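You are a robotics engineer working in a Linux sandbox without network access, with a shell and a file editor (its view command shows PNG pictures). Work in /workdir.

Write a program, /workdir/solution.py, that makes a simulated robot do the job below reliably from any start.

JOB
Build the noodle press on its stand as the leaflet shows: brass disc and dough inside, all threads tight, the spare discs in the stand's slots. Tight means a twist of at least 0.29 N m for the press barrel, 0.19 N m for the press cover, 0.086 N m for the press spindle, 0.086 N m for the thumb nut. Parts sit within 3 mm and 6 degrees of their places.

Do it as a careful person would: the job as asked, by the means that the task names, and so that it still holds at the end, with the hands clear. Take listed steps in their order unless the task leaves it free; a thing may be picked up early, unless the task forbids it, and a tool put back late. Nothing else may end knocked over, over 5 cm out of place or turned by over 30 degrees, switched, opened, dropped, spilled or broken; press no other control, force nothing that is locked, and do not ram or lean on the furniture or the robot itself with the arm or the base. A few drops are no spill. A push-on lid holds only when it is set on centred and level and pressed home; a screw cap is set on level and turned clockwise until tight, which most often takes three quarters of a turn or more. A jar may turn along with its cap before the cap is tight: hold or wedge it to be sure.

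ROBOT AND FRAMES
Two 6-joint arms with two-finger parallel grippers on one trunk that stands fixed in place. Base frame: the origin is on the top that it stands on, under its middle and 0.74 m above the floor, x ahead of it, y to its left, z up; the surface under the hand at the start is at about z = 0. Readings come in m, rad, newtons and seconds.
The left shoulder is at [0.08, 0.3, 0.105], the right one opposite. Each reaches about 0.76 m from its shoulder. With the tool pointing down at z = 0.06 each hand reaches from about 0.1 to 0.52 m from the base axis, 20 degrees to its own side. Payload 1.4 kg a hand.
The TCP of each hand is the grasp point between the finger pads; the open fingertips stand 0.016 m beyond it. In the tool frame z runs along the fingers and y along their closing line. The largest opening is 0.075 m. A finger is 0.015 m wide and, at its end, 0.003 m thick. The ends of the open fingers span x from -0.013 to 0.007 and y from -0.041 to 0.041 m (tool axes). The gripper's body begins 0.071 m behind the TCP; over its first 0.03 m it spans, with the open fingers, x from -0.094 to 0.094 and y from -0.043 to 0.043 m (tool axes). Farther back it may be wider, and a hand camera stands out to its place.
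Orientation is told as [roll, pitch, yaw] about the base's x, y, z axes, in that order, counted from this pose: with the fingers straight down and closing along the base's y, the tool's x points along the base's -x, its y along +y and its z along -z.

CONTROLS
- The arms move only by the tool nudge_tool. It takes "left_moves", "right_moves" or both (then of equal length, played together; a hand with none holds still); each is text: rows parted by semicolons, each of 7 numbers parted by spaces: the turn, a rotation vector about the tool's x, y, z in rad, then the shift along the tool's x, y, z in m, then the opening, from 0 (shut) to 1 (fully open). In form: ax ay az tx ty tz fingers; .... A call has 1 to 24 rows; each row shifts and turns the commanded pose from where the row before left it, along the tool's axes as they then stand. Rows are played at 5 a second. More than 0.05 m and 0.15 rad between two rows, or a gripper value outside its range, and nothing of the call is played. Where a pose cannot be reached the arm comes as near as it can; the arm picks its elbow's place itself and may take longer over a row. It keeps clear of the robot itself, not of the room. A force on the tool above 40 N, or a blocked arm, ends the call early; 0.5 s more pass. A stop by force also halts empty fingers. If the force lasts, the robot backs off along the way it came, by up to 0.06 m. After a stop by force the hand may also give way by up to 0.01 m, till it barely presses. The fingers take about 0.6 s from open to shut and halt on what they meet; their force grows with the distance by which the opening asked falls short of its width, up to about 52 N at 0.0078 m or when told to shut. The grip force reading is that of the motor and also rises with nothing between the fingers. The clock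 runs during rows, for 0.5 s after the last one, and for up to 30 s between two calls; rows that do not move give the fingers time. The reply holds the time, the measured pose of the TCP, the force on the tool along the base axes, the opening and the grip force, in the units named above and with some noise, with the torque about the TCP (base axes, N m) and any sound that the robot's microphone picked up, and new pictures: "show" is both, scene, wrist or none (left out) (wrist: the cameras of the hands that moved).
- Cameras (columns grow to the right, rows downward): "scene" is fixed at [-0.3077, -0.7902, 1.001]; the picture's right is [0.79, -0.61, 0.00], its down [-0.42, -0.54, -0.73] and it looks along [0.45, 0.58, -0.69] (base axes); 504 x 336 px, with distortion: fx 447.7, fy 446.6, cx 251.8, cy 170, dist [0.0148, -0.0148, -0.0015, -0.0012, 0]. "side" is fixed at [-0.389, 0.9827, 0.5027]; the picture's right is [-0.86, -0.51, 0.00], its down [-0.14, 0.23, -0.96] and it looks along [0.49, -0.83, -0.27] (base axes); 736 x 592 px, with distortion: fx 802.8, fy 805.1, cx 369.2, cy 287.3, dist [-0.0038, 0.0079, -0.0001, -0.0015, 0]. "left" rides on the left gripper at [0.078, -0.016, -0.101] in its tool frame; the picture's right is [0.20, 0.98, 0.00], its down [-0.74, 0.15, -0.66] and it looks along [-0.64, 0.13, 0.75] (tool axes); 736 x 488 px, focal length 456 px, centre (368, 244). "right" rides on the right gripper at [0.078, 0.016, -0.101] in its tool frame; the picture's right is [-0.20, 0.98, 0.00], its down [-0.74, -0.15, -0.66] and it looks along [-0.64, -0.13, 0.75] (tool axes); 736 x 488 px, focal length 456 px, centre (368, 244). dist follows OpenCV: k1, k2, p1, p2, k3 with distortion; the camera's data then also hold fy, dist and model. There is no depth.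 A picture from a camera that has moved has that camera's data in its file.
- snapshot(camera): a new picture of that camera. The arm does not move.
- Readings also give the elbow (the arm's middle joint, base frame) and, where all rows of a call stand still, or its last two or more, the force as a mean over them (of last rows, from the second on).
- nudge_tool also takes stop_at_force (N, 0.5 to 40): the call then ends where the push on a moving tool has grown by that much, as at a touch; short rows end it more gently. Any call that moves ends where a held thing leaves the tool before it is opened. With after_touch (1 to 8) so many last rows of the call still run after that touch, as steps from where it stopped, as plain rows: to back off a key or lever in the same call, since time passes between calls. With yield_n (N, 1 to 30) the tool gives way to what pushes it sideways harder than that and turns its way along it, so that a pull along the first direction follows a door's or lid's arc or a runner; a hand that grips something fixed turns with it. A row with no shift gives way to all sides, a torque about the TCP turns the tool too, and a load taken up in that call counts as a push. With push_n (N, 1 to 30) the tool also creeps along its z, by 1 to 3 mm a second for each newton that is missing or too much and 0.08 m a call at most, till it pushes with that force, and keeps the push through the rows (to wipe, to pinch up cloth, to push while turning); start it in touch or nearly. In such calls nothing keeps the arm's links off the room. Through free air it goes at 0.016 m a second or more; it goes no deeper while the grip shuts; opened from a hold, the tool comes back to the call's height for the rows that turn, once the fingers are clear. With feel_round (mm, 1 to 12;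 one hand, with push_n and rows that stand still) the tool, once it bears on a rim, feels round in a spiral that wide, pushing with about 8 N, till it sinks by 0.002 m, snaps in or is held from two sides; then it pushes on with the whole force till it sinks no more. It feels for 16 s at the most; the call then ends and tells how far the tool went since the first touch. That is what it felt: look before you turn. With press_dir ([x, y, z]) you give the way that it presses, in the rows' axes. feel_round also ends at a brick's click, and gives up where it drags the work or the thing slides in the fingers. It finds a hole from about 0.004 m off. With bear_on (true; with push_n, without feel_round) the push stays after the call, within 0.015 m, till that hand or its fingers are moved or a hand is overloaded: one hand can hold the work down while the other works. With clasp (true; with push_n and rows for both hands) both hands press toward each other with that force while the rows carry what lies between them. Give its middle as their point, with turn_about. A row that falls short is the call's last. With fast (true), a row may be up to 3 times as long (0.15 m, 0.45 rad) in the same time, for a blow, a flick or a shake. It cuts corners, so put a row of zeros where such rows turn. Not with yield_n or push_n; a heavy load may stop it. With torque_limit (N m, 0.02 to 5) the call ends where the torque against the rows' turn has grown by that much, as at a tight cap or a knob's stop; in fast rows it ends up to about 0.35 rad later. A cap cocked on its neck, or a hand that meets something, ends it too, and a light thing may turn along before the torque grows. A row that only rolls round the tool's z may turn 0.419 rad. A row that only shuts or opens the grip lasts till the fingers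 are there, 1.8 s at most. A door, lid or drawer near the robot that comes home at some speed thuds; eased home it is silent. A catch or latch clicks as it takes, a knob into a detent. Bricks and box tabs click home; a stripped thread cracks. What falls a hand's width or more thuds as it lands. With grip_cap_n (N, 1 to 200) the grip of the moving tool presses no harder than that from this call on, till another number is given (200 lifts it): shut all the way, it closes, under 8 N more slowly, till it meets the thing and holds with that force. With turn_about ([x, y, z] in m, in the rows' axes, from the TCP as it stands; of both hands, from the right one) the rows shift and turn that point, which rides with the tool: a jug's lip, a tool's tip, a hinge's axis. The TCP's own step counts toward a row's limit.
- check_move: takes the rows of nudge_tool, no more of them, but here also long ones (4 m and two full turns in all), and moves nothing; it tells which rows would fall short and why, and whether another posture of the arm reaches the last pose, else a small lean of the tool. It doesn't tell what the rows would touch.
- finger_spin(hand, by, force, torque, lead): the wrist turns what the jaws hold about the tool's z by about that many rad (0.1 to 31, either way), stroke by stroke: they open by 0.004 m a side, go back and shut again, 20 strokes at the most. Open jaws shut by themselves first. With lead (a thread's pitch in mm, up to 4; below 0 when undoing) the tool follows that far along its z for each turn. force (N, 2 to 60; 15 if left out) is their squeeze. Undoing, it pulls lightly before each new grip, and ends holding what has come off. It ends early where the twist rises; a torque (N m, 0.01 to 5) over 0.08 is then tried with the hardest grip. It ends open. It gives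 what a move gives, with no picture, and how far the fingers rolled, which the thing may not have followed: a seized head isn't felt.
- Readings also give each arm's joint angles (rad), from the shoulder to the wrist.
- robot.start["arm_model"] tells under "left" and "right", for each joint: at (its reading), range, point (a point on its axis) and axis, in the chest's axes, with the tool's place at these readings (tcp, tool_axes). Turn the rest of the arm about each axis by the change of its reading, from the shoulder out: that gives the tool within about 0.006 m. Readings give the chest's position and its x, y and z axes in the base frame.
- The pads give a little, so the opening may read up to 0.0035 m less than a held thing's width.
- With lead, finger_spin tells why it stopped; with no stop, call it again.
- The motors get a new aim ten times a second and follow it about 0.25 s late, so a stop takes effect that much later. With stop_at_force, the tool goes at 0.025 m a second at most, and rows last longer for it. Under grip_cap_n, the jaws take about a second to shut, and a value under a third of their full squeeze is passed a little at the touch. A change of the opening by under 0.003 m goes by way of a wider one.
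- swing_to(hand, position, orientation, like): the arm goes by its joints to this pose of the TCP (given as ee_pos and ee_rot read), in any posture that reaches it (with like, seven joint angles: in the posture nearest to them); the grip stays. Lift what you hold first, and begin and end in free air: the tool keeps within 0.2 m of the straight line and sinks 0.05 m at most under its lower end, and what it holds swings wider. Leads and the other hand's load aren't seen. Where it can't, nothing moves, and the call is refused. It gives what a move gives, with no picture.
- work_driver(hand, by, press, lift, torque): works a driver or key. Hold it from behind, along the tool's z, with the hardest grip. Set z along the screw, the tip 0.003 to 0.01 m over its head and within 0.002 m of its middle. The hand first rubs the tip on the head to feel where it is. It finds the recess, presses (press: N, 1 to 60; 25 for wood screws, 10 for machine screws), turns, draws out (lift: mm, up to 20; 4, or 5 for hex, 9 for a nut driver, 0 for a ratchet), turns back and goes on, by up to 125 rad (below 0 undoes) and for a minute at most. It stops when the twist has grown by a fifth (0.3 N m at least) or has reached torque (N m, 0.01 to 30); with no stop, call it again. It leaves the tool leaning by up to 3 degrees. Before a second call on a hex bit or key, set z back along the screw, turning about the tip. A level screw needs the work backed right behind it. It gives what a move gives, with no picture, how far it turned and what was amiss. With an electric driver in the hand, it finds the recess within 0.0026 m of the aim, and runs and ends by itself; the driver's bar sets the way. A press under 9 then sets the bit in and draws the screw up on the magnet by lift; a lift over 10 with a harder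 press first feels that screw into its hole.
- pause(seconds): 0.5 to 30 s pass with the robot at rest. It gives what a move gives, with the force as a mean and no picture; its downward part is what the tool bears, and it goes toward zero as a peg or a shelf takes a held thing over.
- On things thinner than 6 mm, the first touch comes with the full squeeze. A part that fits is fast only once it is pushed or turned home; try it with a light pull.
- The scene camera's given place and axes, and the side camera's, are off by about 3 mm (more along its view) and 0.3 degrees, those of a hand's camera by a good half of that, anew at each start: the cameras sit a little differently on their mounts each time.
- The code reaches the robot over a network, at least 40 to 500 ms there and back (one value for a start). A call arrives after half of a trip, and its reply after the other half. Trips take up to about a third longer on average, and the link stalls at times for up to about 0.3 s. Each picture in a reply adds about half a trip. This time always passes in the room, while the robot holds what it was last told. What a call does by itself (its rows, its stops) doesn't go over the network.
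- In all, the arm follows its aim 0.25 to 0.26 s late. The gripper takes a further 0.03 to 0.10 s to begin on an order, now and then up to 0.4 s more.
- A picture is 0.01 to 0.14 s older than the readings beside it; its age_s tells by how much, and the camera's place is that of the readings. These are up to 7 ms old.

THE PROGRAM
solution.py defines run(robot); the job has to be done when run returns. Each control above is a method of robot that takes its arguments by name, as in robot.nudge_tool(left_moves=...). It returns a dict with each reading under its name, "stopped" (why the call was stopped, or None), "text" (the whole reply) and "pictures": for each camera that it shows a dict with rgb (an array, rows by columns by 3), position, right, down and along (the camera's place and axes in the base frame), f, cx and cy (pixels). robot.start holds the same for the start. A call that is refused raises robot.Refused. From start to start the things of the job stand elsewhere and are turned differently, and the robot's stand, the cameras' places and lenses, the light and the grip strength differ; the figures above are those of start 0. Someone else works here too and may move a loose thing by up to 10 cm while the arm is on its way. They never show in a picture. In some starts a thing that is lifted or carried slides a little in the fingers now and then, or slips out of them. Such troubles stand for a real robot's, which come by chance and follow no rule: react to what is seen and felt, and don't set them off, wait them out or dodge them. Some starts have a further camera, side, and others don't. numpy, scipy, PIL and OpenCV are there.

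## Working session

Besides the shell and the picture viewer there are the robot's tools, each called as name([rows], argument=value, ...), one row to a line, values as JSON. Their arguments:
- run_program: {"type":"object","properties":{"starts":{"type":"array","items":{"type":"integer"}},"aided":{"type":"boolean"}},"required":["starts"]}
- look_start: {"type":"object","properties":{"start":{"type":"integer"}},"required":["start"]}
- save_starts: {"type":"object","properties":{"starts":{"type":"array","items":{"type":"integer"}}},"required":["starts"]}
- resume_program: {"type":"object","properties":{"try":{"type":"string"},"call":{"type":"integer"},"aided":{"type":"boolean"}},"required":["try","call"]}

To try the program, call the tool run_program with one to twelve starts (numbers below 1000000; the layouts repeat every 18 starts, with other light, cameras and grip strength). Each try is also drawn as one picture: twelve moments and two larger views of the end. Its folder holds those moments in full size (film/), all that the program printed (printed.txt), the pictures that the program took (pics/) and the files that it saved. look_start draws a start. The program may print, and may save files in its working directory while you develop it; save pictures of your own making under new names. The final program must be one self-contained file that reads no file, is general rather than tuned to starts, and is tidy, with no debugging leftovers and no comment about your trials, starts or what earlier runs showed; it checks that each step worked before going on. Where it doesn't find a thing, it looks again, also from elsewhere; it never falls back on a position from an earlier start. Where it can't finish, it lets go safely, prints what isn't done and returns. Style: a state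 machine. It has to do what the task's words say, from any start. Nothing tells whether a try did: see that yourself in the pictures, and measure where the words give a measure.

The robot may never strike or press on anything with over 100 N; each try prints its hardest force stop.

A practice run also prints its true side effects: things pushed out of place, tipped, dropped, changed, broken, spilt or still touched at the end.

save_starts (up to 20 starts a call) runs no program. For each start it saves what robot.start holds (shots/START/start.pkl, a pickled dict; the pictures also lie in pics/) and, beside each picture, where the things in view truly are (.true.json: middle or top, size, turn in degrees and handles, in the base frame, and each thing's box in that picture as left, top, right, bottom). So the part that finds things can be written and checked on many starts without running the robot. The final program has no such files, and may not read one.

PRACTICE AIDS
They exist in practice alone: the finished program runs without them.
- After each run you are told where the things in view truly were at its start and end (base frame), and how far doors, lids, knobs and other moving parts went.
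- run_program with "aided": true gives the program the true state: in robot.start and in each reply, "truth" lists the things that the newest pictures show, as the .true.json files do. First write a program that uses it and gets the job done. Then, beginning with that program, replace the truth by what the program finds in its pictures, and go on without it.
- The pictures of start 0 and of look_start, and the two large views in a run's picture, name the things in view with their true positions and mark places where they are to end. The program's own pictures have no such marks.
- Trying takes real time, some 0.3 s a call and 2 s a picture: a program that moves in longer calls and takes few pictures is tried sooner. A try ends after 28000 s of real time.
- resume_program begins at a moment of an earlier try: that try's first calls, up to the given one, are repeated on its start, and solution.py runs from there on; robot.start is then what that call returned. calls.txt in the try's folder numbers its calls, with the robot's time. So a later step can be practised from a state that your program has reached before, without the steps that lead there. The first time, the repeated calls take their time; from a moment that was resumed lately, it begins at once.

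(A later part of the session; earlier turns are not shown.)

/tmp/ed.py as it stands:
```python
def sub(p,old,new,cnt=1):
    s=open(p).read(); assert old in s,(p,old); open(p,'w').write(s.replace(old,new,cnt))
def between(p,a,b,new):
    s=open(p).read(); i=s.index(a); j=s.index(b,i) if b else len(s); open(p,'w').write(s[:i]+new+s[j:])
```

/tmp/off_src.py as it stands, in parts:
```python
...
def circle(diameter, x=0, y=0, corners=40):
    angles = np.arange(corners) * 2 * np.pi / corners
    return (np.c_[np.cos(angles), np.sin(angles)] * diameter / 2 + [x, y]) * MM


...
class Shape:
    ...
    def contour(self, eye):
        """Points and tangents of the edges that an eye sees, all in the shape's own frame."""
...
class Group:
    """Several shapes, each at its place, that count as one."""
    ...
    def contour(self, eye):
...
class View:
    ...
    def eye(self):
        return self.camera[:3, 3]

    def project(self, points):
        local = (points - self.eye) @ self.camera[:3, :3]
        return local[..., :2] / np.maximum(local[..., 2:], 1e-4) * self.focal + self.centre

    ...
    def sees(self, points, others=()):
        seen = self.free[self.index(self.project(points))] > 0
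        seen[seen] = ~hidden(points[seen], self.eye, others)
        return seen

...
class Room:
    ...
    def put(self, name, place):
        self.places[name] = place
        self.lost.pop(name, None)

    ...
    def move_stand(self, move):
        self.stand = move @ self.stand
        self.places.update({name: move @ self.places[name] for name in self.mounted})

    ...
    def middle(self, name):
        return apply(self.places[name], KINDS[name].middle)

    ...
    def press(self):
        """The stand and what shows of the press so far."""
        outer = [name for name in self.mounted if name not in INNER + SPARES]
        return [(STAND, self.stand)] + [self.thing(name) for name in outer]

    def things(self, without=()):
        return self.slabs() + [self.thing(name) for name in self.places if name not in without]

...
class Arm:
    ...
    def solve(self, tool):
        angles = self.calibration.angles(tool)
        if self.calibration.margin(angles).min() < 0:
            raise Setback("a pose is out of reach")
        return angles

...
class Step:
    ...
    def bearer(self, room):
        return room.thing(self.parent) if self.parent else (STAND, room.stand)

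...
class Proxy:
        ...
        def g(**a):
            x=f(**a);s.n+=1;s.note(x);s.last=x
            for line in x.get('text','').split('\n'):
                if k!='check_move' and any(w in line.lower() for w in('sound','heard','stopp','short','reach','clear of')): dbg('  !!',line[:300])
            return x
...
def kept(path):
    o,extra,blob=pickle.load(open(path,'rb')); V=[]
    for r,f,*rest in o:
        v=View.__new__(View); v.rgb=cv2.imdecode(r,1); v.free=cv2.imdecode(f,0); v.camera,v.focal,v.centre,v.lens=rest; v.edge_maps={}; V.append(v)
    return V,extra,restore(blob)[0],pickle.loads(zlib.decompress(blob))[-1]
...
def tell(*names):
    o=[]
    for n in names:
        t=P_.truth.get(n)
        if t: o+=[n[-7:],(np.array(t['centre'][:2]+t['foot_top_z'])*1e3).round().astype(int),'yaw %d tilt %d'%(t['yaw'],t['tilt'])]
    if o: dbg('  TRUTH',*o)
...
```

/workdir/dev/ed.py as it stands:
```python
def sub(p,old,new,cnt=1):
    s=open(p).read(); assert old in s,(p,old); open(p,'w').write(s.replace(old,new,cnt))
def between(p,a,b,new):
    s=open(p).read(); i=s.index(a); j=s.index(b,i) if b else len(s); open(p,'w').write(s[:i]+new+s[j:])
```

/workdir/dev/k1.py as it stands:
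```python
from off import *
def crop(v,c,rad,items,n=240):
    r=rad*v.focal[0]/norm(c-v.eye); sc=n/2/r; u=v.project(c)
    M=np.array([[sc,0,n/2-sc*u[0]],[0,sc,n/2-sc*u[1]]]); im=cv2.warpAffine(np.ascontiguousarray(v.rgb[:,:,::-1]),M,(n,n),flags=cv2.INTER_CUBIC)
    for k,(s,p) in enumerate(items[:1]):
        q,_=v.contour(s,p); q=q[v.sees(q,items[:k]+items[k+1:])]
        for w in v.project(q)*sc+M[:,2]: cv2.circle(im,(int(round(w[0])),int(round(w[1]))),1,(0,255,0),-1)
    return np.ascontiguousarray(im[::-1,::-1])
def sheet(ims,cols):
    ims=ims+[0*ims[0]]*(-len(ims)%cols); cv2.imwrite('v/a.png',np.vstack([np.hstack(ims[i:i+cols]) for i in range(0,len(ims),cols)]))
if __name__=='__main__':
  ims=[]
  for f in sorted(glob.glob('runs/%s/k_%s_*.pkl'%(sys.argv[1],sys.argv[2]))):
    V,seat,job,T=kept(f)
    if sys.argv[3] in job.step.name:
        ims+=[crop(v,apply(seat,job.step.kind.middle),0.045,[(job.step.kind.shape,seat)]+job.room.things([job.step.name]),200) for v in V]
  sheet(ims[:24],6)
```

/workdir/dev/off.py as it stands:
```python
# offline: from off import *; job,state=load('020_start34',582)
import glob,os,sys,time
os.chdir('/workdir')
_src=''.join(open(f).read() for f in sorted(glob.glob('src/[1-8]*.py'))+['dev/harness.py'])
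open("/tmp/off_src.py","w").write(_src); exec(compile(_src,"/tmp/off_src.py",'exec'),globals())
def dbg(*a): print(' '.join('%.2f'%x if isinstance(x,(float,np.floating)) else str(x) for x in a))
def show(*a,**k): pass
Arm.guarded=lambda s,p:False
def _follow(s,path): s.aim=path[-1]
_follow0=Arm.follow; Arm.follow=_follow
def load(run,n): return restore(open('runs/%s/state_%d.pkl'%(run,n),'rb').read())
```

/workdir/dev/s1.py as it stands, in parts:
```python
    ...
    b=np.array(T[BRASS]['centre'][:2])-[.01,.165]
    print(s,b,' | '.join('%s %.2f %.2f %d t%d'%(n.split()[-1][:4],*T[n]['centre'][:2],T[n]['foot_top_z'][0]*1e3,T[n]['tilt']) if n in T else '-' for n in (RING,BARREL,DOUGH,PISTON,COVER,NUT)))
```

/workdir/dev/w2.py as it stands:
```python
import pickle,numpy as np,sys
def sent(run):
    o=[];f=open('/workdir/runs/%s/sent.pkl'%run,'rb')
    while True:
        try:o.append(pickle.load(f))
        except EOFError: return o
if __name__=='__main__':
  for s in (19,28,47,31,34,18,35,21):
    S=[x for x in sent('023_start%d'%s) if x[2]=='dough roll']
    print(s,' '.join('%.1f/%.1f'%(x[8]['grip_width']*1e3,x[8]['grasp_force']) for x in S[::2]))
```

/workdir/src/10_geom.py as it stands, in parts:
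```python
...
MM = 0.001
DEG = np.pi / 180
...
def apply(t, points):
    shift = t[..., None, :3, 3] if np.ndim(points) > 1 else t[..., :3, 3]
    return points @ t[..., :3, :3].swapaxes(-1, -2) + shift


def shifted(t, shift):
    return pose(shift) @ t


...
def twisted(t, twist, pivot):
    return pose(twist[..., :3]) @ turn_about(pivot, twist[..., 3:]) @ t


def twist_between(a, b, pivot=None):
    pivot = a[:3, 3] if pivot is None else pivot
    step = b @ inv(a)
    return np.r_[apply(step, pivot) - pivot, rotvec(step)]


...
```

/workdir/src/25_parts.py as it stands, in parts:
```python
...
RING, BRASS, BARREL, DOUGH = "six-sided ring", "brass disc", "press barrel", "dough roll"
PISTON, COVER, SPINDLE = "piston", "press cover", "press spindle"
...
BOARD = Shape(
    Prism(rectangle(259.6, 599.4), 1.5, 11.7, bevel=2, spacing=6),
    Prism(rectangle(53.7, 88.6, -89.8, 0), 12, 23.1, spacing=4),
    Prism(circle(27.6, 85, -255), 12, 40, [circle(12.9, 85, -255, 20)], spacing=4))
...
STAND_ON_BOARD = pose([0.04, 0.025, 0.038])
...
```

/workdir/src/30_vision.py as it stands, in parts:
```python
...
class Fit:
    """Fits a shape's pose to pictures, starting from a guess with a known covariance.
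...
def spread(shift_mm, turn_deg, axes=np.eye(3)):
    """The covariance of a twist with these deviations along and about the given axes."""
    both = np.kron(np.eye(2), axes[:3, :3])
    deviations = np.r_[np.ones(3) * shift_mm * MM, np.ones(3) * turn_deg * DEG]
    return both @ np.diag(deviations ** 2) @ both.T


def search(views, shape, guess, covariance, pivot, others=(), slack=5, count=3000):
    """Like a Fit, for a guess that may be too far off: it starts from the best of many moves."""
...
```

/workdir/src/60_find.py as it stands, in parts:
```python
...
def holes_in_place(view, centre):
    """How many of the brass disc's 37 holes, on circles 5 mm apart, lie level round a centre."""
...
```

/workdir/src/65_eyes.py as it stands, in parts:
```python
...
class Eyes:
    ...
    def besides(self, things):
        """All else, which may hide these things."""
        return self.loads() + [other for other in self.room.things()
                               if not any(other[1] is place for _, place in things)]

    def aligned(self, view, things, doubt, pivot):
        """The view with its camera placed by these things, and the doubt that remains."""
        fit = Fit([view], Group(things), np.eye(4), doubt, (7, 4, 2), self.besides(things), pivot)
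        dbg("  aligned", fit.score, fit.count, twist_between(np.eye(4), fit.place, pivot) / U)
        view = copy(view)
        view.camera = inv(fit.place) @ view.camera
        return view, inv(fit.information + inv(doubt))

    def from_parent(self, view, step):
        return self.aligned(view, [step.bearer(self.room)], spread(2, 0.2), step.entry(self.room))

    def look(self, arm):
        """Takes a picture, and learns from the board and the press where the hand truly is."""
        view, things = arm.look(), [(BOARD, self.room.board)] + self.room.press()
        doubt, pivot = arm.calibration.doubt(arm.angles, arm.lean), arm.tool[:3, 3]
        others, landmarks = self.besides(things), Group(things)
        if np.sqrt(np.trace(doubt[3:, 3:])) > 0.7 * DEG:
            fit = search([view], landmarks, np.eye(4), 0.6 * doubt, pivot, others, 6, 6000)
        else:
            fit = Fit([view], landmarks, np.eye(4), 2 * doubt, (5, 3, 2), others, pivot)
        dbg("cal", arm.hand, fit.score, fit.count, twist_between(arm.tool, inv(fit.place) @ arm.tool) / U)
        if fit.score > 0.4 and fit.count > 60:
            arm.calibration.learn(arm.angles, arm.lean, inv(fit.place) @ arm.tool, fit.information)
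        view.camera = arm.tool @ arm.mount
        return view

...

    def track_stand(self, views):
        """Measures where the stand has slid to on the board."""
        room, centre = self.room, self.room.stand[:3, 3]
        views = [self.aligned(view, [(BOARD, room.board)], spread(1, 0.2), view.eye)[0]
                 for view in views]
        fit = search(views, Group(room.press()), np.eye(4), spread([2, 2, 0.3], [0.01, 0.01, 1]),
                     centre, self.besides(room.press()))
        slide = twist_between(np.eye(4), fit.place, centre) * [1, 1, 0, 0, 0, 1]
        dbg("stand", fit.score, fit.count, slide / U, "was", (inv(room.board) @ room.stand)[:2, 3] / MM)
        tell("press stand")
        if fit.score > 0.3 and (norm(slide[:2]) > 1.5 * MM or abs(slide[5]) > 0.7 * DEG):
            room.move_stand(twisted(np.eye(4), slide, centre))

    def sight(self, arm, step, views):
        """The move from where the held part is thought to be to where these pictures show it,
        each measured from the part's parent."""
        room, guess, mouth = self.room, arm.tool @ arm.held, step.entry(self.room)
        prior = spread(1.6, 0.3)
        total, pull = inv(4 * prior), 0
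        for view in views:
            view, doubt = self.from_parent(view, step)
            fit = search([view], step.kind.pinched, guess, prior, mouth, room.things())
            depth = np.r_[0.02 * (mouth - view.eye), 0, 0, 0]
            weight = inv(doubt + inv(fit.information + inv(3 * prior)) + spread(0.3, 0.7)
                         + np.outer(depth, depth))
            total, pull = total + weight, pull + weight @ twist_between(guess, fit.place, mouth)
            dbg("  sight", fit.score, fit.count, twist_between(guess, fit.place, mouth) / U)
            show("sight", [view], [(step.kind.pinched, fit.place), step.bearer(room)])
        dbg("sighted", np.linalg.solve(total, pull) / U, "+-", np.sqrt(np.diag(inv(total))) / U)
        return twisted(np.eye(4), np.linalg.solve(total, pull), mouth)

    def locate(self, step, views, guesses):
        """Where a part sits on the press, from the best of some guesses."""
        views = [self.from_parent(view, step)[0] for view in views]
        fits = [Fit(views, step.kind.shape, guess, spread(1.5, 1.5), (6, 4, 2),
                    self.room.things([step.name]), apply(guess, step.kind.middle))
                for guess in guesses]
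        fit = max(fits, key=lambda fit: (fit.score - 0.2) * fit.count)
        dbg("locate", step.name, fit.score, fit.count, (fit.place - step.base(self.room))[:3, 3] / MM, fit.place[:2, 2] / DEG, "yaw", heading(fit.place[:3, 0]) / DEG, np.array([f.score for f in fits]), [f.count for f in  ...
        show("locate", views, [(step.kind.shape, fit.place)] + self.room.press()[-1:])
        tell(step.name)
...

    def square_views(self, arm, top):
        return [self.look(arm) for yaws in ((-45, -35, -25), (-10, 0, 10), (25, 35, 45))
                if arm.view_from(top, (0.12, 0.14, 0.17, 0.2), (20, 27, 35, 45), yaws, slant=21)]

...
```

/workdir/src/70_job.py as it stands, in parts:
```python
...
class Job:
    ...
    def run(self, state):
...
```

```bash
cd /workdir; sed -n '520,560p' runs/023_start35/log.txt | grep -v "aligned\|way \|refit\|sight " | cut -c1-150 | sed 's/  */ /g'; sed -n 1367,1372p runs/023_start18/log.txt | cut -c1-330; cd dev; python3 - <<'E'
from w2 import *
np.set_printoptions(precision=2,suppress=True,linewidth=200)
for x in sent('023_start18'):
    if x[0] in(1132,1133) and len(x[4])>5: print(x[4])
for x in sent('023_start28'):
    if x[0] in(206,207) and len(x[4])>5: print(x[4][::4])
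for x in sent('023_start35'):
    if 498<x[0]<504: print(x[0],x[3],len(x[4]),x[8])
E
```

```text
 460 558 == screw press cover real 744
 462 560 cal right 0.62 144 [-0.87 0.74 -0.1 0.07 -0.01 -0.02]
 464 569 stroke 0.36 False 130.00 T 0.10 w 56.00
 464 569 TRUTH s cover [380 -75 120 146] yaw 0 tilt 0 s stand [ 380 -120 12 49] yaw -90 tilt 0
 469 582 stroke 0.72 False 130.00 T 0.10 w 54.70
 469 582 TRUTH s cover [380 -75 119 145] yaw -131 tilt 0 s stand [ 380 -120 12 49] yaw -90 tilt 0
 474 595 stroke 1.08 False 130.00 T 0.09 w 54.20
 474 595 TRUTH s cover [380 -75 118 144] yaw 106 tilt 0 s stand [ 380 -120 12 49] yaw -90 tilt 0
 477 597 cal right 0.61 382 [-0.42 0.65 -0.6 -0.15 -0.13 0.1 ]
 478 597 cal left 0.32 687 [-0.52 -2.32 0.05 0.58 0.39 -0.45]
 478 597 stand 0.40 564 [ 3.03 -5.81 0. -0. 0. -0.34] was [40. 25.]
 478 597 TRUTH s stand [ 380 -120 12 49] yaw -90 tilt 0
 478 597 locate press cover 0.28 592 [-0.58 1.5 79.07] [-0.87 -0.69] yaw -0.38 [0.25 0.17 0.28] [592, 593, 592]
 478 597 TRUTH s cover [380 -75 118 144] yaw 106 tilt 0
 479 601 == screw press cover real 799
 481 602 cal right 0.48 142 [ 0.99 0.85 0.17 -0.03 0.22 0.03]
 483 612 stroke 1.44 False 130.00 T 0.11 w 54.00
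 483 612 TRUTH s cover [381 -75 118 144] yaw -14 tilt 0 s stand [ 380 -120 12 49] yaw -90 tilt 0
 488 625 stroke 1.81 False 130.00 T 0.10 w 54.00
 488 625 TRUTH s cover [382 -76 117 144] yaw -133 tilt 1 s stand [ 380 -120 12 49] yaw -90 tilt 0
 493 638 stroke 2.17 False 130.00 T 0.08 w 53.80
 493 638 TRUTH s cover [383 -76 116 144] yaw 105 tilt 2 s stand [ 380 -120 12 49] yaw -90 tilt 0
 496 640 cal right 0.34 439 [ 1.89 -2.31 2.21 0.4 0.69 0.05]
 497 640 cal left 0.43 706 [-0.11 -2.56 -2.21 -0.03 0.96 -0.11]
 497 640 stand 0.41 570 [ 0.04 -0.14 0. -0. 0. -0.03] was [43.03 19.19]
 497 640 TRUTH s stand [ 380 -120 12 49] yaw -90 tilt 0
 497 640 locate press cover 0.29 589 [ 0.12 -1.51 78.01] [-0.6 0.46] yaw -0.28 [0.29 0.18 0.29] [587, 592, 589]
 497 640 TRUTH s cover [381 -74 116 142] yaw 106 tilt 0
 498 644 == screw press cover real 867
 500 645 cal right 0.54 133 [-0.08 0.12 0.03 -0.06 0.1 0.05]
 502 649 !! stopped in row 2 (right hand): the held thing left the tool; the commanded pose is now the measured one
 502 649 SETBACK stopped in row 2 (right hand): the held thing left the tool; the commanded pose is now the measured one
 502 649 == recover press cover real 872
 505 653 == take_stance press cover real 875
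 506 653 cal right 0.80 94 [-0.45 -0.36 0.91 0.15 0.11 0.16]
1130  1575 == carry copper disc real 2266
1131  1575 way 25.00 True 33
1132  1581   !! right hand out of reach, approached as far as the arm can: row 13 (row 13: the arm can't take that pose from this posture; short by 0.009 m and 0.035 rad)
1133  1582 SETBACK the right arm fell short
1133  1582 == recover copper disc real 2275
1133  1582 == carry copper disc real 2275
[[ 1.11 -0.15  0.45 -0.54 -0.26 -1.13]
 [ 1.14 -0.23  0.39 -0.48 -0.21 -1.13]
 [ 1.17 -0.31  0.33 -0.41 -0.16 -1.12]
 [ 1.2  -0.38  0.27 -0.35 -0.12 -1.12]
 [ 1.23 -0.46  0.2  -0.28 -0.07 -1.11]
 [ 1.2  -0.49  0.11 -0.26 -0.05 -1.07]
 [ 1.14 -0.49 -0.01 -0.25 -0.05 -1.  ]
 [ 1.09 -0.49 -0.12 -0.24 -0.05 -0.93]
 [ 1.04 -0.5  -0.24 -0.24 -0.05 -0.86]
 [ 0.98 -0.5  -0.36 -0.23 -0.04 -0.79]
 [ 0.93 -0.5  -0.48 -0.22 -0.04 -0.72]
 [ 0.87 -0.51 -0.59 -0.22 -0.04 -0.65]
 [ 0.82 -0.51 -0.71 -0.21 -0.04 -0.58]
 [ 0.77 -0.51 -0.82 -0.2  -0.03 -0.51]
 [ 0.72 -0.51 -0.93 -0.19 -0.03 -0.44]
 [ 0.67 -0.52 -1.04 -0.19 -0.03 -0.38]
 [ 0.63 -0.48 -1.05 -0.21 -0.03 -0.35]
 [ 0.62 -0.45 -0.95 -0.22 -0.03 -0.37]
 [ 0.61 -0.41 -0.87 -0.24 -0.04 -0.38]
 [ 0.59 -0.38 -0.79 -0.26 -0.04 -0.39]
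 [ 0.58 -0.34 -0.71 -0.28 -0.04 -0.39]
 [ 0.56 -0.3  -0.63 -0.3  -0.05 -0.4 ]
 [ 0.55 -0.27 -0.55 -0.32 -0.05 -0.41]
 [ 0.53 -0.23 -0.46 -0.33 -0.05 -0.42]
 [ 0.52 -0.2  -0.38 -0.35 -0.05 -0.43]
 [ 0.5  -0.16 -0.29 -0.37 -0.05 -0.44]
 [ 0.49 -0.12 -0.21 -0.39 -0.05 -0.45]
 [ 0.47 -0.08 -0.12 -0.41 -0.05 -0.46]
 [ 0.46 -0.04 -0.03 -0.43 -0.05 -0.47]
 [ 0.44 -0.01  0.05 -0.45 -0.06 -0.48]
 [ 0.43  0.03  0.14 -0.47 -0.06 -0.49]
 [ 0.42  0.06  0.21 -0.48 -0.06 -0.49]
 [ 0.41  0.07  0.23 -0.49 -0.06 -0.5 ]
 [ 0.41  0.07  0.23 -0.49 -0.06 -0.5 ]]
[[-0.04 -0.27  0.18 -0.33  0.05 -0.02]
 [-0.22 -0.28  0.07 -0.27  0.04 -0.  ]
 [-0.41 -0.28 -0.05 -0.21  0.03  0.01]
 [-0.61 -0.25 -0.11 -0.16  0.07  0.08]
 [-0.84 -0.21  0.02 -0.2   0.26  0.4 ]
 [-1.08 -0.17  0.15 -0.22  0.46  0.75]
 [-1.21 -0.1   0.21 -0.37  0.49  0.79]
 [-1.28 -0.03  0.24 -0.57  0.45  0.7 ]
 [-1.33  0.02  0.26 -0.73  0.43  0.62]]
499 screw 3 {'wrist_force': [-3.6, -0.2, -2.2], 'torque': [-0.01, -0.04, -0.02], 'grip_width': 0.072, 'grasp_force': 0.0}
501 screw 1 {'wrist_force': [-3.6, -1.3, 0.4], 'torque': [0.1, -0.01, -0.01], 'grip_width': 0.0484, 'grasp_force': 9.8}
502 screw 18 {'wrist_force': [-4.6, -1.6, -2.4], 'torque': [-0.04, 0.0, -0.07], 'grip_width': 0.0355, 'grasp_force': 0.3}
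503 recover 1 {'wrist_force': [-1.1, 0.4, 0.4], 'torque': [-0.02, 0.05, -0.03], 'grip_width': 0.0236, 'grasp_force': 0.1}
```

```bash
cd /workdir/dev; export OMP_NUM_THREADS=1 OPENBLAS_NUM_THREADS=1; cat > k5.py <<'E'
from k1 import *
def full(v,things):
    im=np.ascontiguousarray(v.rgb[:,:,::-1]); q,_=v.contour(Group(things),np.eye(4)); q=q[v.sees(q)]
    for w in v.project(q): cv2.circle(im,(int(round(w[0])),int(round(w[1]))),1,(0,255,0),-1)
    return np.ascontiguousarray(im[::-1,::-1])
if __name__=='__main__':
  ims=[]
  for f in sys.argv[1:]:
    V,base,job,T=kept('runs/'+f+'.pkl'); ims+=[full(v,job.room.things()) for v in V]
  sheet(ims,2)
E
python3 k5.py 023_start35/k_gauge_478 023_start31/k_check_804
```

```text
(no output)
```

View /workdir/v/a.png

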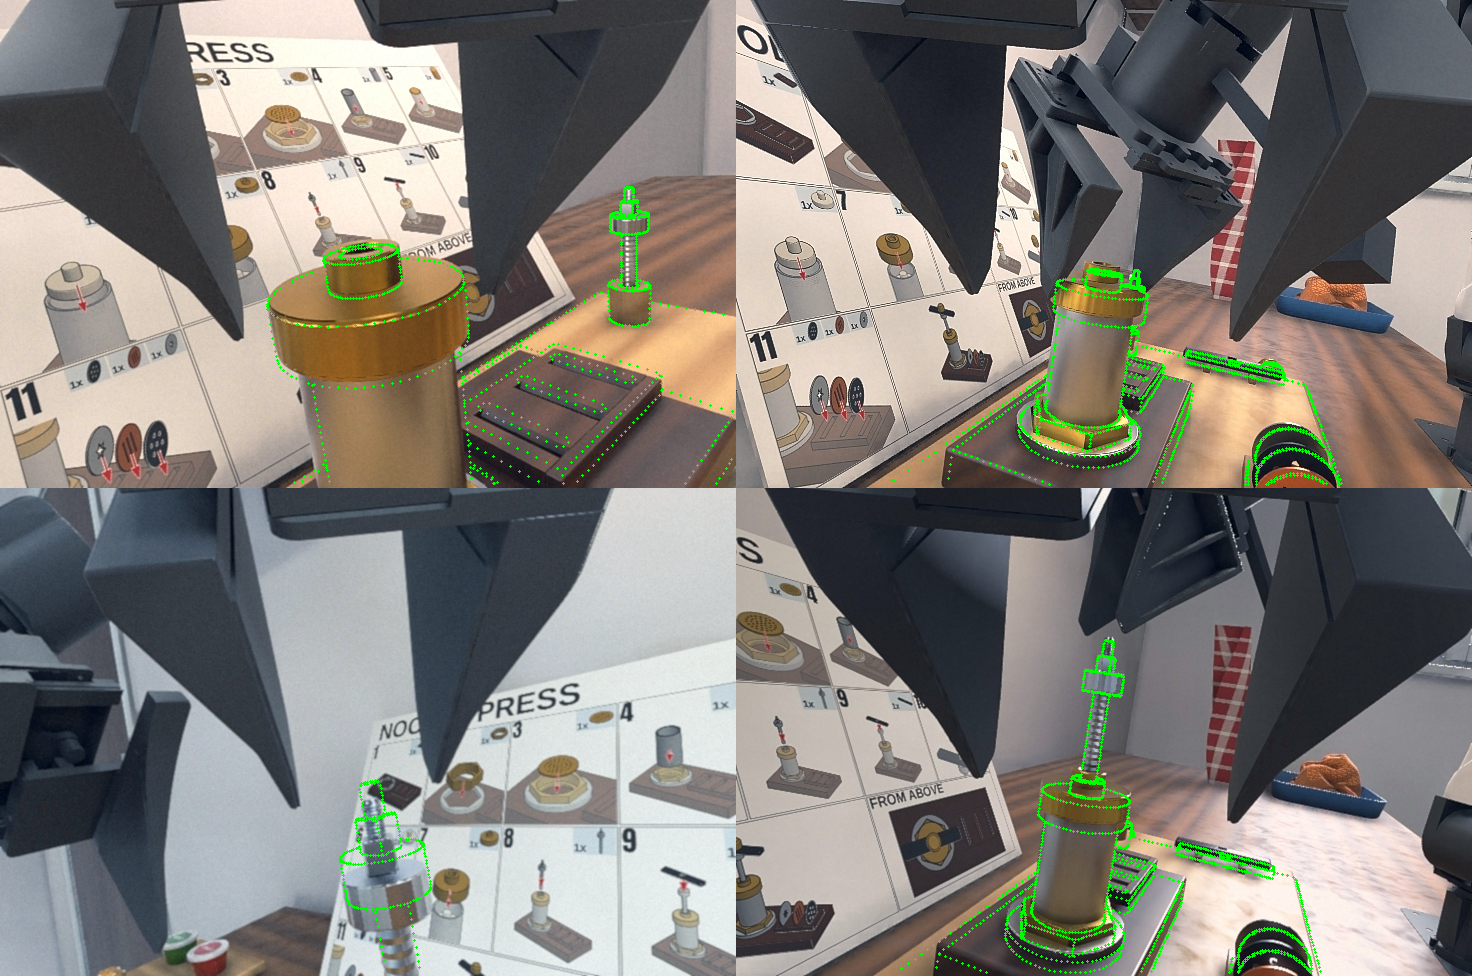

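```bash
cd /workdir/dev; export OMP_NUM_THREADS=1 OPENBLAS_NUM_THREADS=1; tail -qn1 ../runs/023_*/log.txt; cp -r ../src ../src_old4; python3 - <<'E'
from ed import *
p='../src/65_eyes.py'
between(p,'    def aligned(','    def look(','''    def aligned(self, view, things, doubt, pivot):
        """The view with its camera placed by these things, and the doubt that remains."""
        fit = trace([view], Group(things), np.eye(4), doubt, pivot, self.besides(things))
        dbg("  aligned", fit.score, fit.count, twist_between(np.eye(4), fit.place, pivot) / U)
        view = copy(view)
        view.camera = inv(fit.place) @ view.camera
        return view, inv(fit.information + inv(doubt))

    def from_parent(self, view, step):
        entry = step.entry(self.room)
        view, doubt = self.aligned(view, self.room.press(), spread(2, 0.25), entry)
        return self.aligned(view, [step.bearer(self.room)], doubt + spread([1, 1, 0.3], 0.05), entry)

''')
sub(p,'''            fit = Fit([view], landmarks, np.eye(4), 2 * doubt, (5, 3, 2), others, pivot)
''','''            fit = trace([view], landmarks, np.eye(4), 2 * doubt, pivot, others)
''')
sub(p,"if fit.score > 0.4 and fit.count > 60:","if fit.score > 0.36 and fit.count > 60:")
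between(p,'    def track_stand(','    def square_views','''    def track_stand(self, views):
        """Sees whether the stand has slid on the board."""
        room, centre, board = self.room, self.room.stand[:3, 3], [(BOARD, self.room.board)]
        slide, others = spread([3, 3, 0.5], [0.15, 0.15, 1.5]), self.besides(board)
        views = [self.aligned(view, room.press(), slide, centre)[0] for view in views]
        still = Fit(views, Group(board), np.eye(4), spread(0.3, 0.15), (4, 2), others, centre)
        slid = search(views, Group(board), np.eye(4), slide, centre, others)
        move = twist_between(slid.place, np.eye(4), centre) * [1, 1, 0, 0, 0, 1]
        dbg("stand", still.merit, slid.merit, slid.count, move / U, "was", (inv(room.board) @ room.stand)[:2, 3] / MM)
        tell("press stand")
        if slid.merit > max(still.merit + 0.1, 0.3):
            room.move_stand(twisted(np.eye(4), move, centre))

    def sight(self, step, shape, guess, doubt, views):
        """Where these pictures show a part on or over the press, each measured from the part's
        parent, and how well they show it."""
        room, mouth = self.room, step.entry(self.room)
        total, pull, fits = inv(4 * doubt), 0, []
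        for view in views:
            view, camera = self.from_parent(view, step)
            fit = search([view], shape, guess, doubt + camera, mouth, room.things([step.name]))
            depth = np.r_[0.02 * (mouth - view.eye), 0, 0, 0]
            weight = inv(camera + inv(fit.information + inv(3 * doubt)) + spread(0.3, 0.7)
                         + np.outer(depth, depth))
            total, pull = total + weight, pull + weight @ twist_between(guess, fit.place, mouth)
            fits.append(fit)
            dbg("  sight", fit.score, fit.count, twist_between(guess, fit.place, mouth) / U)
            show("sight", [view], [(shape, fit.place), step.bearer(room)])
        dbg("sighted", np.linalg.solve(total, pull) / U, "+-", np.sqrt(np.diag(inv(total))) / U)
        return (twisted(guess, np.linalg.solve(total, pull), mouth),
                np.average([fit.merit for fit in fits], 0, [fit.count + 1 for fit in fits]))

    def locate(self, step, guess, views):
        return self.sight(step, step.kind.shape, guess, spread([1.2, 1.2, 2], 0.8), views)

    def seated(self, step, views, seat):
        """Whether a part sits in its place; of one in the barrel, that nothing sticks out."""
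        if step.name == BRASS:
            return holes_in_place(self.from_parent(views[0], step)[0], apply(seat, 2 * MM * Z)) >= 27
        if step.name in (DOUGH, PISTON):
            views = [self.from_parent(view, step)[0] for view in views]
            rises = np.linspace(10 * MM - 2 * step.kind.middle[2], 0, 5) + step.mouth - step.seat
            proud = [Fit(views, step.kind.shape, place, spread(1.5, 1.5), (6, 4, 2),
                         self.room.things([step.name])).merit
                     for place in shifted(seat, np.outer(rises, Z))]
            dbg("proud", np.array(proud))
            return max(proud) < 0.36
        place, merit = self.locate(step, seat, views)
        miss = twist_between(seat, place, apply(seat, step.kind.middle))
        dbg("seated", merit, miss / U)
        return merit > 0.24 and norm(miss[:3]) < 3.5 * MM and norm(miss[3:]) < 6 * DEG

''')
open('../src/30_vision.py','a').write('''def trace(views, shape, guess, covariance, pivot, others):
    """A Fit, with a search to follow where it finds too little."""
    fit = Fit(views, shape, guess, covariance, (6, 4, 2), others, pivot)
    if fit.score > 0.42 or fit.count < 30:
        return fit
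    wider = search(views, shape, guess, covariance, pivot, others)
    return wider if wider.merit > fit.merit + 0.04 else fit


''')
E
cat > k6.py <<'E'
from k1 import *
import off,re
def ev(f):
    V,base,job,T=kept(f); run=f.split('/')[1]; n=int(f.split('_')[-1][:-4]); st=job.step; room=job.room; G=[]; t0=time.time()
    off.dbg=lambda *a:G.append(a); off.tell=lambda *a:0
    room.move_stand(room.board@STAND_ON_BOARD@inv(room.stand)); base=st.base(room)
    h=T[st.name]['centre'][2]-st.kind.middle[2]-base[2,3]; room.put(st.name,shifted(base,h*Z))
    pl,m=job.eyes.locate(st,shifted(base,(h+(n%3-1)*2*MM)*Z),V)
    k=n%2; fake=np.array([3*MM,-4*MM,0,0,0,3*DEG])*k
    room.move_stand(twisted(np.eye(4),fake,room.stand[:3,3])); job.eyes.track_stand(V); s=[g for g in G if g[0]=='stand'][0]
    print(st.name.split()[-1],run[-2:],n,'dh %.1f m %.2f'%(((pl-base)[2,3]-h)/MM,m),'fake',k,'%.2f %.2f %d'%s[1:4],'%.1f %.1f %.1f'%tuple((s[4]+fake/U)[[0,1,5]]),'yaw',T['press stand']['yaw']+90,'%.1fs'%(time.time()-t0),flush=True)
for f in sorted(glob.glob('runs/%s/k_gauge_*.pkl'%sys.argv[2]))[int(sys.argv[1])::2]: ev(f)
E
(python3 k6.py 0 '023_*' > /tmp/a0.txt & python3 k6.py 1 '023_*' > /tmp/a1.txt; wait); sort /tmp/a0.txt /tmp/a1.txt > /tmp/a.txt; awk '{k=$1; n[k]++; s[k]=s[k]" "$5; if(!(k in m)||$7<m[k])m[k]=$7} END{for(k in n) print k,n[k],m[k],s[k]}' /tmp/a.txt; awk '($9==0&&$11>$10+0.08)||($9==1&&($11<$10+0.1||$11<0.3||$13^2+$14^2>6))' /tmp/a.txt | head -50; wc -l /tmp/a.txt
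```

```text
1215  1683 real 2400.73 cpu 196.68
1284  2127 real 2799.27 cpu 180.69
1123  1833 real 2476.99 cpu 144.89
 855  1248 real 1395.84 cpu 167.26
1519  2508 real 3228.44 cpu 203.68
 581   844 real 1155.05 cpu 84.60
 841  1124 real 1567.81 cpu 160.22
1165  1663 real 2391.69 cpu 197.40
spindle 52 0.32  -1.2 -1.3 -0.9 -0.6 -1.6 -1.8 -1.6 -1.9 -1.1 -0.8 -1.5 -1.0 -0.6 -1.8 -1.4 -1.6 -1.6 -1.2 -0.8 -1.0 -1.6 -1.4 -1.0 -1.7 -1.5 -1.0 -0.4 0.0 -1.4 -1.0 -1.4 -1.4 -1.2 -1.2 -0.9 -1.0 -1.2 -1.4 -0.9 0.0 -1.2 -0.4 -2.0 -1.5 -1.6 -1.0 -0.2 -0.2 -0.5 -1.3 -1.3 -1.9
barrel 30 0.38  -0.7 -0.1 0.8 -0.5 -1.3 -1.3 0.3 -0.6 -0.9 -1.1 -1.3 0.8 0.5 -0.4 -1.5 -1.8 -1.6 -0.4 -0.2 -1.0 -1.1 -0.1 -0.1 -0.6 -0.7 -0.0 -0.5 -0.9 -1.2 -0.6
nut 34 0.38  0.6 0.7 0.1 -0.0 0.3 0.5 0.5 0.6 0.2 -0.0 0.2 0.3 0.7 -0.1 -0.0 0.4 0.2 -0.3 0.5 0.6 0.6 0.2 0.6 0.5 0.4 0.3 0.9 -0.2 -0.1 -0.1 -0.0 0.3 0.4 1.5
cover 30 0.10  0.2 -0.3 0.6 0.5 -0.1 0.3 0.1 0.1 -0.6 0.4 0.3 0.3 2.6 -0.4 0.4 0.1 0.1 0.1 0.1 -0.2 0.1 -0.4 0.3 -0.1 -0.1 0.4 -0.5 -0.7 -0.7 0.1
barrel 21 257 dh -1.3 m 0.42 fake 1 0.17 0.44 259 0.5 -10.2 -0.1 yaw 0.0 1.6s
cover 18 473 dh 0.5 m 0.47 fake 1 0.11 0.61 151 0.9 4.3 -0.2 yaw 0.0 1.3s
cover 19 475 dh 0.1 m 0.39 fake 1 0.21 0.61 172 0.7 5.0 -0.1 yaw 0.0 1.3s
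cover 21 474 dh 0.3 m 0.34 fake 0 0.48 0.59 137 0.8 4.3 0.1 yaw 0.0 0.7s
cover 35 497 dh -0.1 m 0.44 fake 1 0.15 0.57 257 1.3 2.3 -0.6 yaw 0.0 1.4s
cover 35 507 dh -0.1 m 0.44 fake 1 0.38 0.37 235 -1.9 -5.9 2.0 yaw 0.0 1.0s
cover 47 471 dh -0.7 m 0.45 fake 1 0.29 0.52 265 -0.5 2.9 2.4 yaw 0.0 1.1s
nut 18 1009 dh 0.6 m 0.51 fake 1 0.63 0.68 161 1.5 0.1 1.9 yaw 0.0 1.4s
nut 18 909 dh -0.0 m 0.61 fake 1 0.10 0.59 131 4.2 -7.2 0.0 yaw 0.0 2.2s
nut 18 933 dh 0.3 m 0.51 fake 1 0.64 0.68 164 1.2 0.3 1.9 yaw 0.0 1.2s
nut 18 971 dh 0.5 m 0.50 fake 1 0.63 0.68 160 1.3 0.4 2.0 yaw 0.0 1.2s
nut 19 1002 dh 0.2 m 0.50 fake 0 0.50 0.67 75 0.3 -1.3 -0.9 yaw -1.0 1.7s
nut 19 1040 dh 0.2 m 0.45 fake 0 0.52 0.66 75 0.2 -0.8 -0.9 yaw -1.0 1.0s
nut 19 1078 dh 0.7 m 0.49 fake 0 0.50 0.67 76 0.3 -0.8 -1.0 yaw -1.0 0.8s
nut 19 1092 dh -0.1 m 0.46 fake 0 0.53 0.67 76 0.3 -0.6 -0.9 yaw -1.0 1.2s
nut 19 1126 dh -0.0 m 0.51 fake 0 0.40 0.68 76 0.4 -0.9 -1.4 yaw -1.0 1.9s
nut 31 1183 dh -0.3 m 0.48 fake 1 0.10 0.64 131 2.5 -1.6 -0.7 yaw -3.0 1.6s
nut 31 1207 dh 0.5 m 0.50 fake 1 0.13 0.61 149 2.7 0.1 -0.9 yaw -3.0 1.8s
nut 31 1226 dh 0.6 m 0.47 fake 0 0.18 0.60 153 3.7 1.4 -3.7 yaw -3.0 2.3s
nut 31 1245 dh 0.6 m 0.48 fake 1 0.11 0.60 149 4.4 0.4 -1.2 yaw -3.0 1.8s
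nut 31 1283 dh 0.6 m 0.47 fake 1 0.55 0.61 149 5.3 0.4 1.6 yaw -3.0 1.8s
nut 31 1350 dh 0.3 m 0.48 fake 0 0.13 0.60 148 3.4 0.5 -4.4 yaw -3.0 2.3s
nut 47 891 dh -0.1 m 0.51 fake 1 0.66 0.69 144 2.5 -0.9 3.5 yaw -1.0 1.2s
nut 47 910 dh -0.1 m 0.55 fake 0 0.23 0.69 143 1.9 -0.1 1.7 yaw -1.0 0.8s
nut 47 967 dh 0.4 m 0.53 fake 1 0.13 0.58 130 9.1 -19.2 3.9 yaw -1.0 1.9s
spindle 21 704 dh -1.5 m 0.46 fake 0 0.50 0.59 167 0.2 4.4 -0.5 yaw 0.0 1.6s
spindle 31 592 dh -1.0 m 0.45 fake 0 0.26 0.62 207 -0.9 -0.3 -1.8 yaw -2.0 0.8s
spindle 31 616 dh -0.4 m 0.40 fake 0 0.18 0.50 155 -0.8 -2.8 -1.7 yaw -2.0 0.9s
spindle 31 635 dh 0.0 m 0.38 fake 1 0.13 0.42 184 -0.9 -3.7 -1.8 yaw -2.0 1.8s
spindle 31 654 dh -1.4 m 0.40 fake 0 0.18 0.49 161 -0.7 -3.0 -1.9 yaw -2.0 2.3s
spindle 31 673 dh -1.0 m 0.43 fake 1 0.14 0.40 186 -1.0 -6.0 -1.8 yaw -2.0 2.1s
spindle 31 682 dh -1.4 m 0.45 fake 0 0.20 0.58 130 -0.8 -3.3 -1.8 yaw -2.0 2.4s
spindle 31 716 dh -1.4 m 0.34 fake 0 0.22 0.59 133 -0.7 -2.5 -1.8 yaw -2.0 2.4s
spindle 31 750 dh -1.2 m 0.38 fake 0 0.21 0.60 131 -0.8 -2.1 -1.7 yaw -2.0 2.4s
spindle 31 784 dh -1.2 m 0.36 fake 0 0.21 0.55 129 0.1 -1.9 -1.9 yaw -2.0 2.5s
spindle 31 808 dh -0.9 m 0.38 fake 0 0.19 0.60 130 0.3 -1.4 -2.2 yaw -2.0 1.7s
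spindle 47 587 dh -0.2 m 0.40 fake 1 0.34 0.70 186 -0.3 3.9 2.2 yaw 0.0 1.1s
spindle 47 606 dh -0.5 m 0.41 fake 0 0.62 0.71 185 -0.1 2.5 -0.7 yaw 0.0 1.6s
spindle 47 693 dh -1.9 m 0.48 fake 1 0.16 0.71 185 -0.4 2.5 -0.5 yaw 0.0 1.8s
146 /tmp/a.txt
```

```bash
cd /workdir; ls; wc -l src/*; cat mk.sh; nproc; free -g
```

```text
__pycache__
dev
dm.py
mk.sh
mont.py
pics
runs
sent.pkl
shots
solution.py
src
src_old
src_old2
src_old3
src_old4
start0
tools_truth.py
v
    91 src/10_geom.py
   162 src/20_shapes.py
   125 src/25_parts.py
   219 src/30_vision.py
    36 src/35_fingers.py
   122 src/40_kin.py
    84 src/45_room.py
   215 src/50_arm.py
   148 src/55_hand.py
   123 src/60_find.py
   205 src/65_eyes.py
   198 src/68_plan.py
   361 src/70_job.py
     3 src/90_run.py
  2092 total
#!/bin/bash
# mk.sh experiment.py [state.pkl]
cd /workdir
cat src/[1-8]*.py dev/harness.py > solution.py
if [ -n "$2" ]; then python3 -c "
import base64,zlib,sys
print('STATE=%r'%base64.b64encode(open('$2','rb').read()).decode())" >> solution.py; fi
for f in $1; do cat dev/$f.py >> solution.py; done
python3 -m py_compile solution.py
2
               total        used        free      shared  buff/cache   available
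Mem:               3           0           3           0           0           3
Swap:              0           0           0
```

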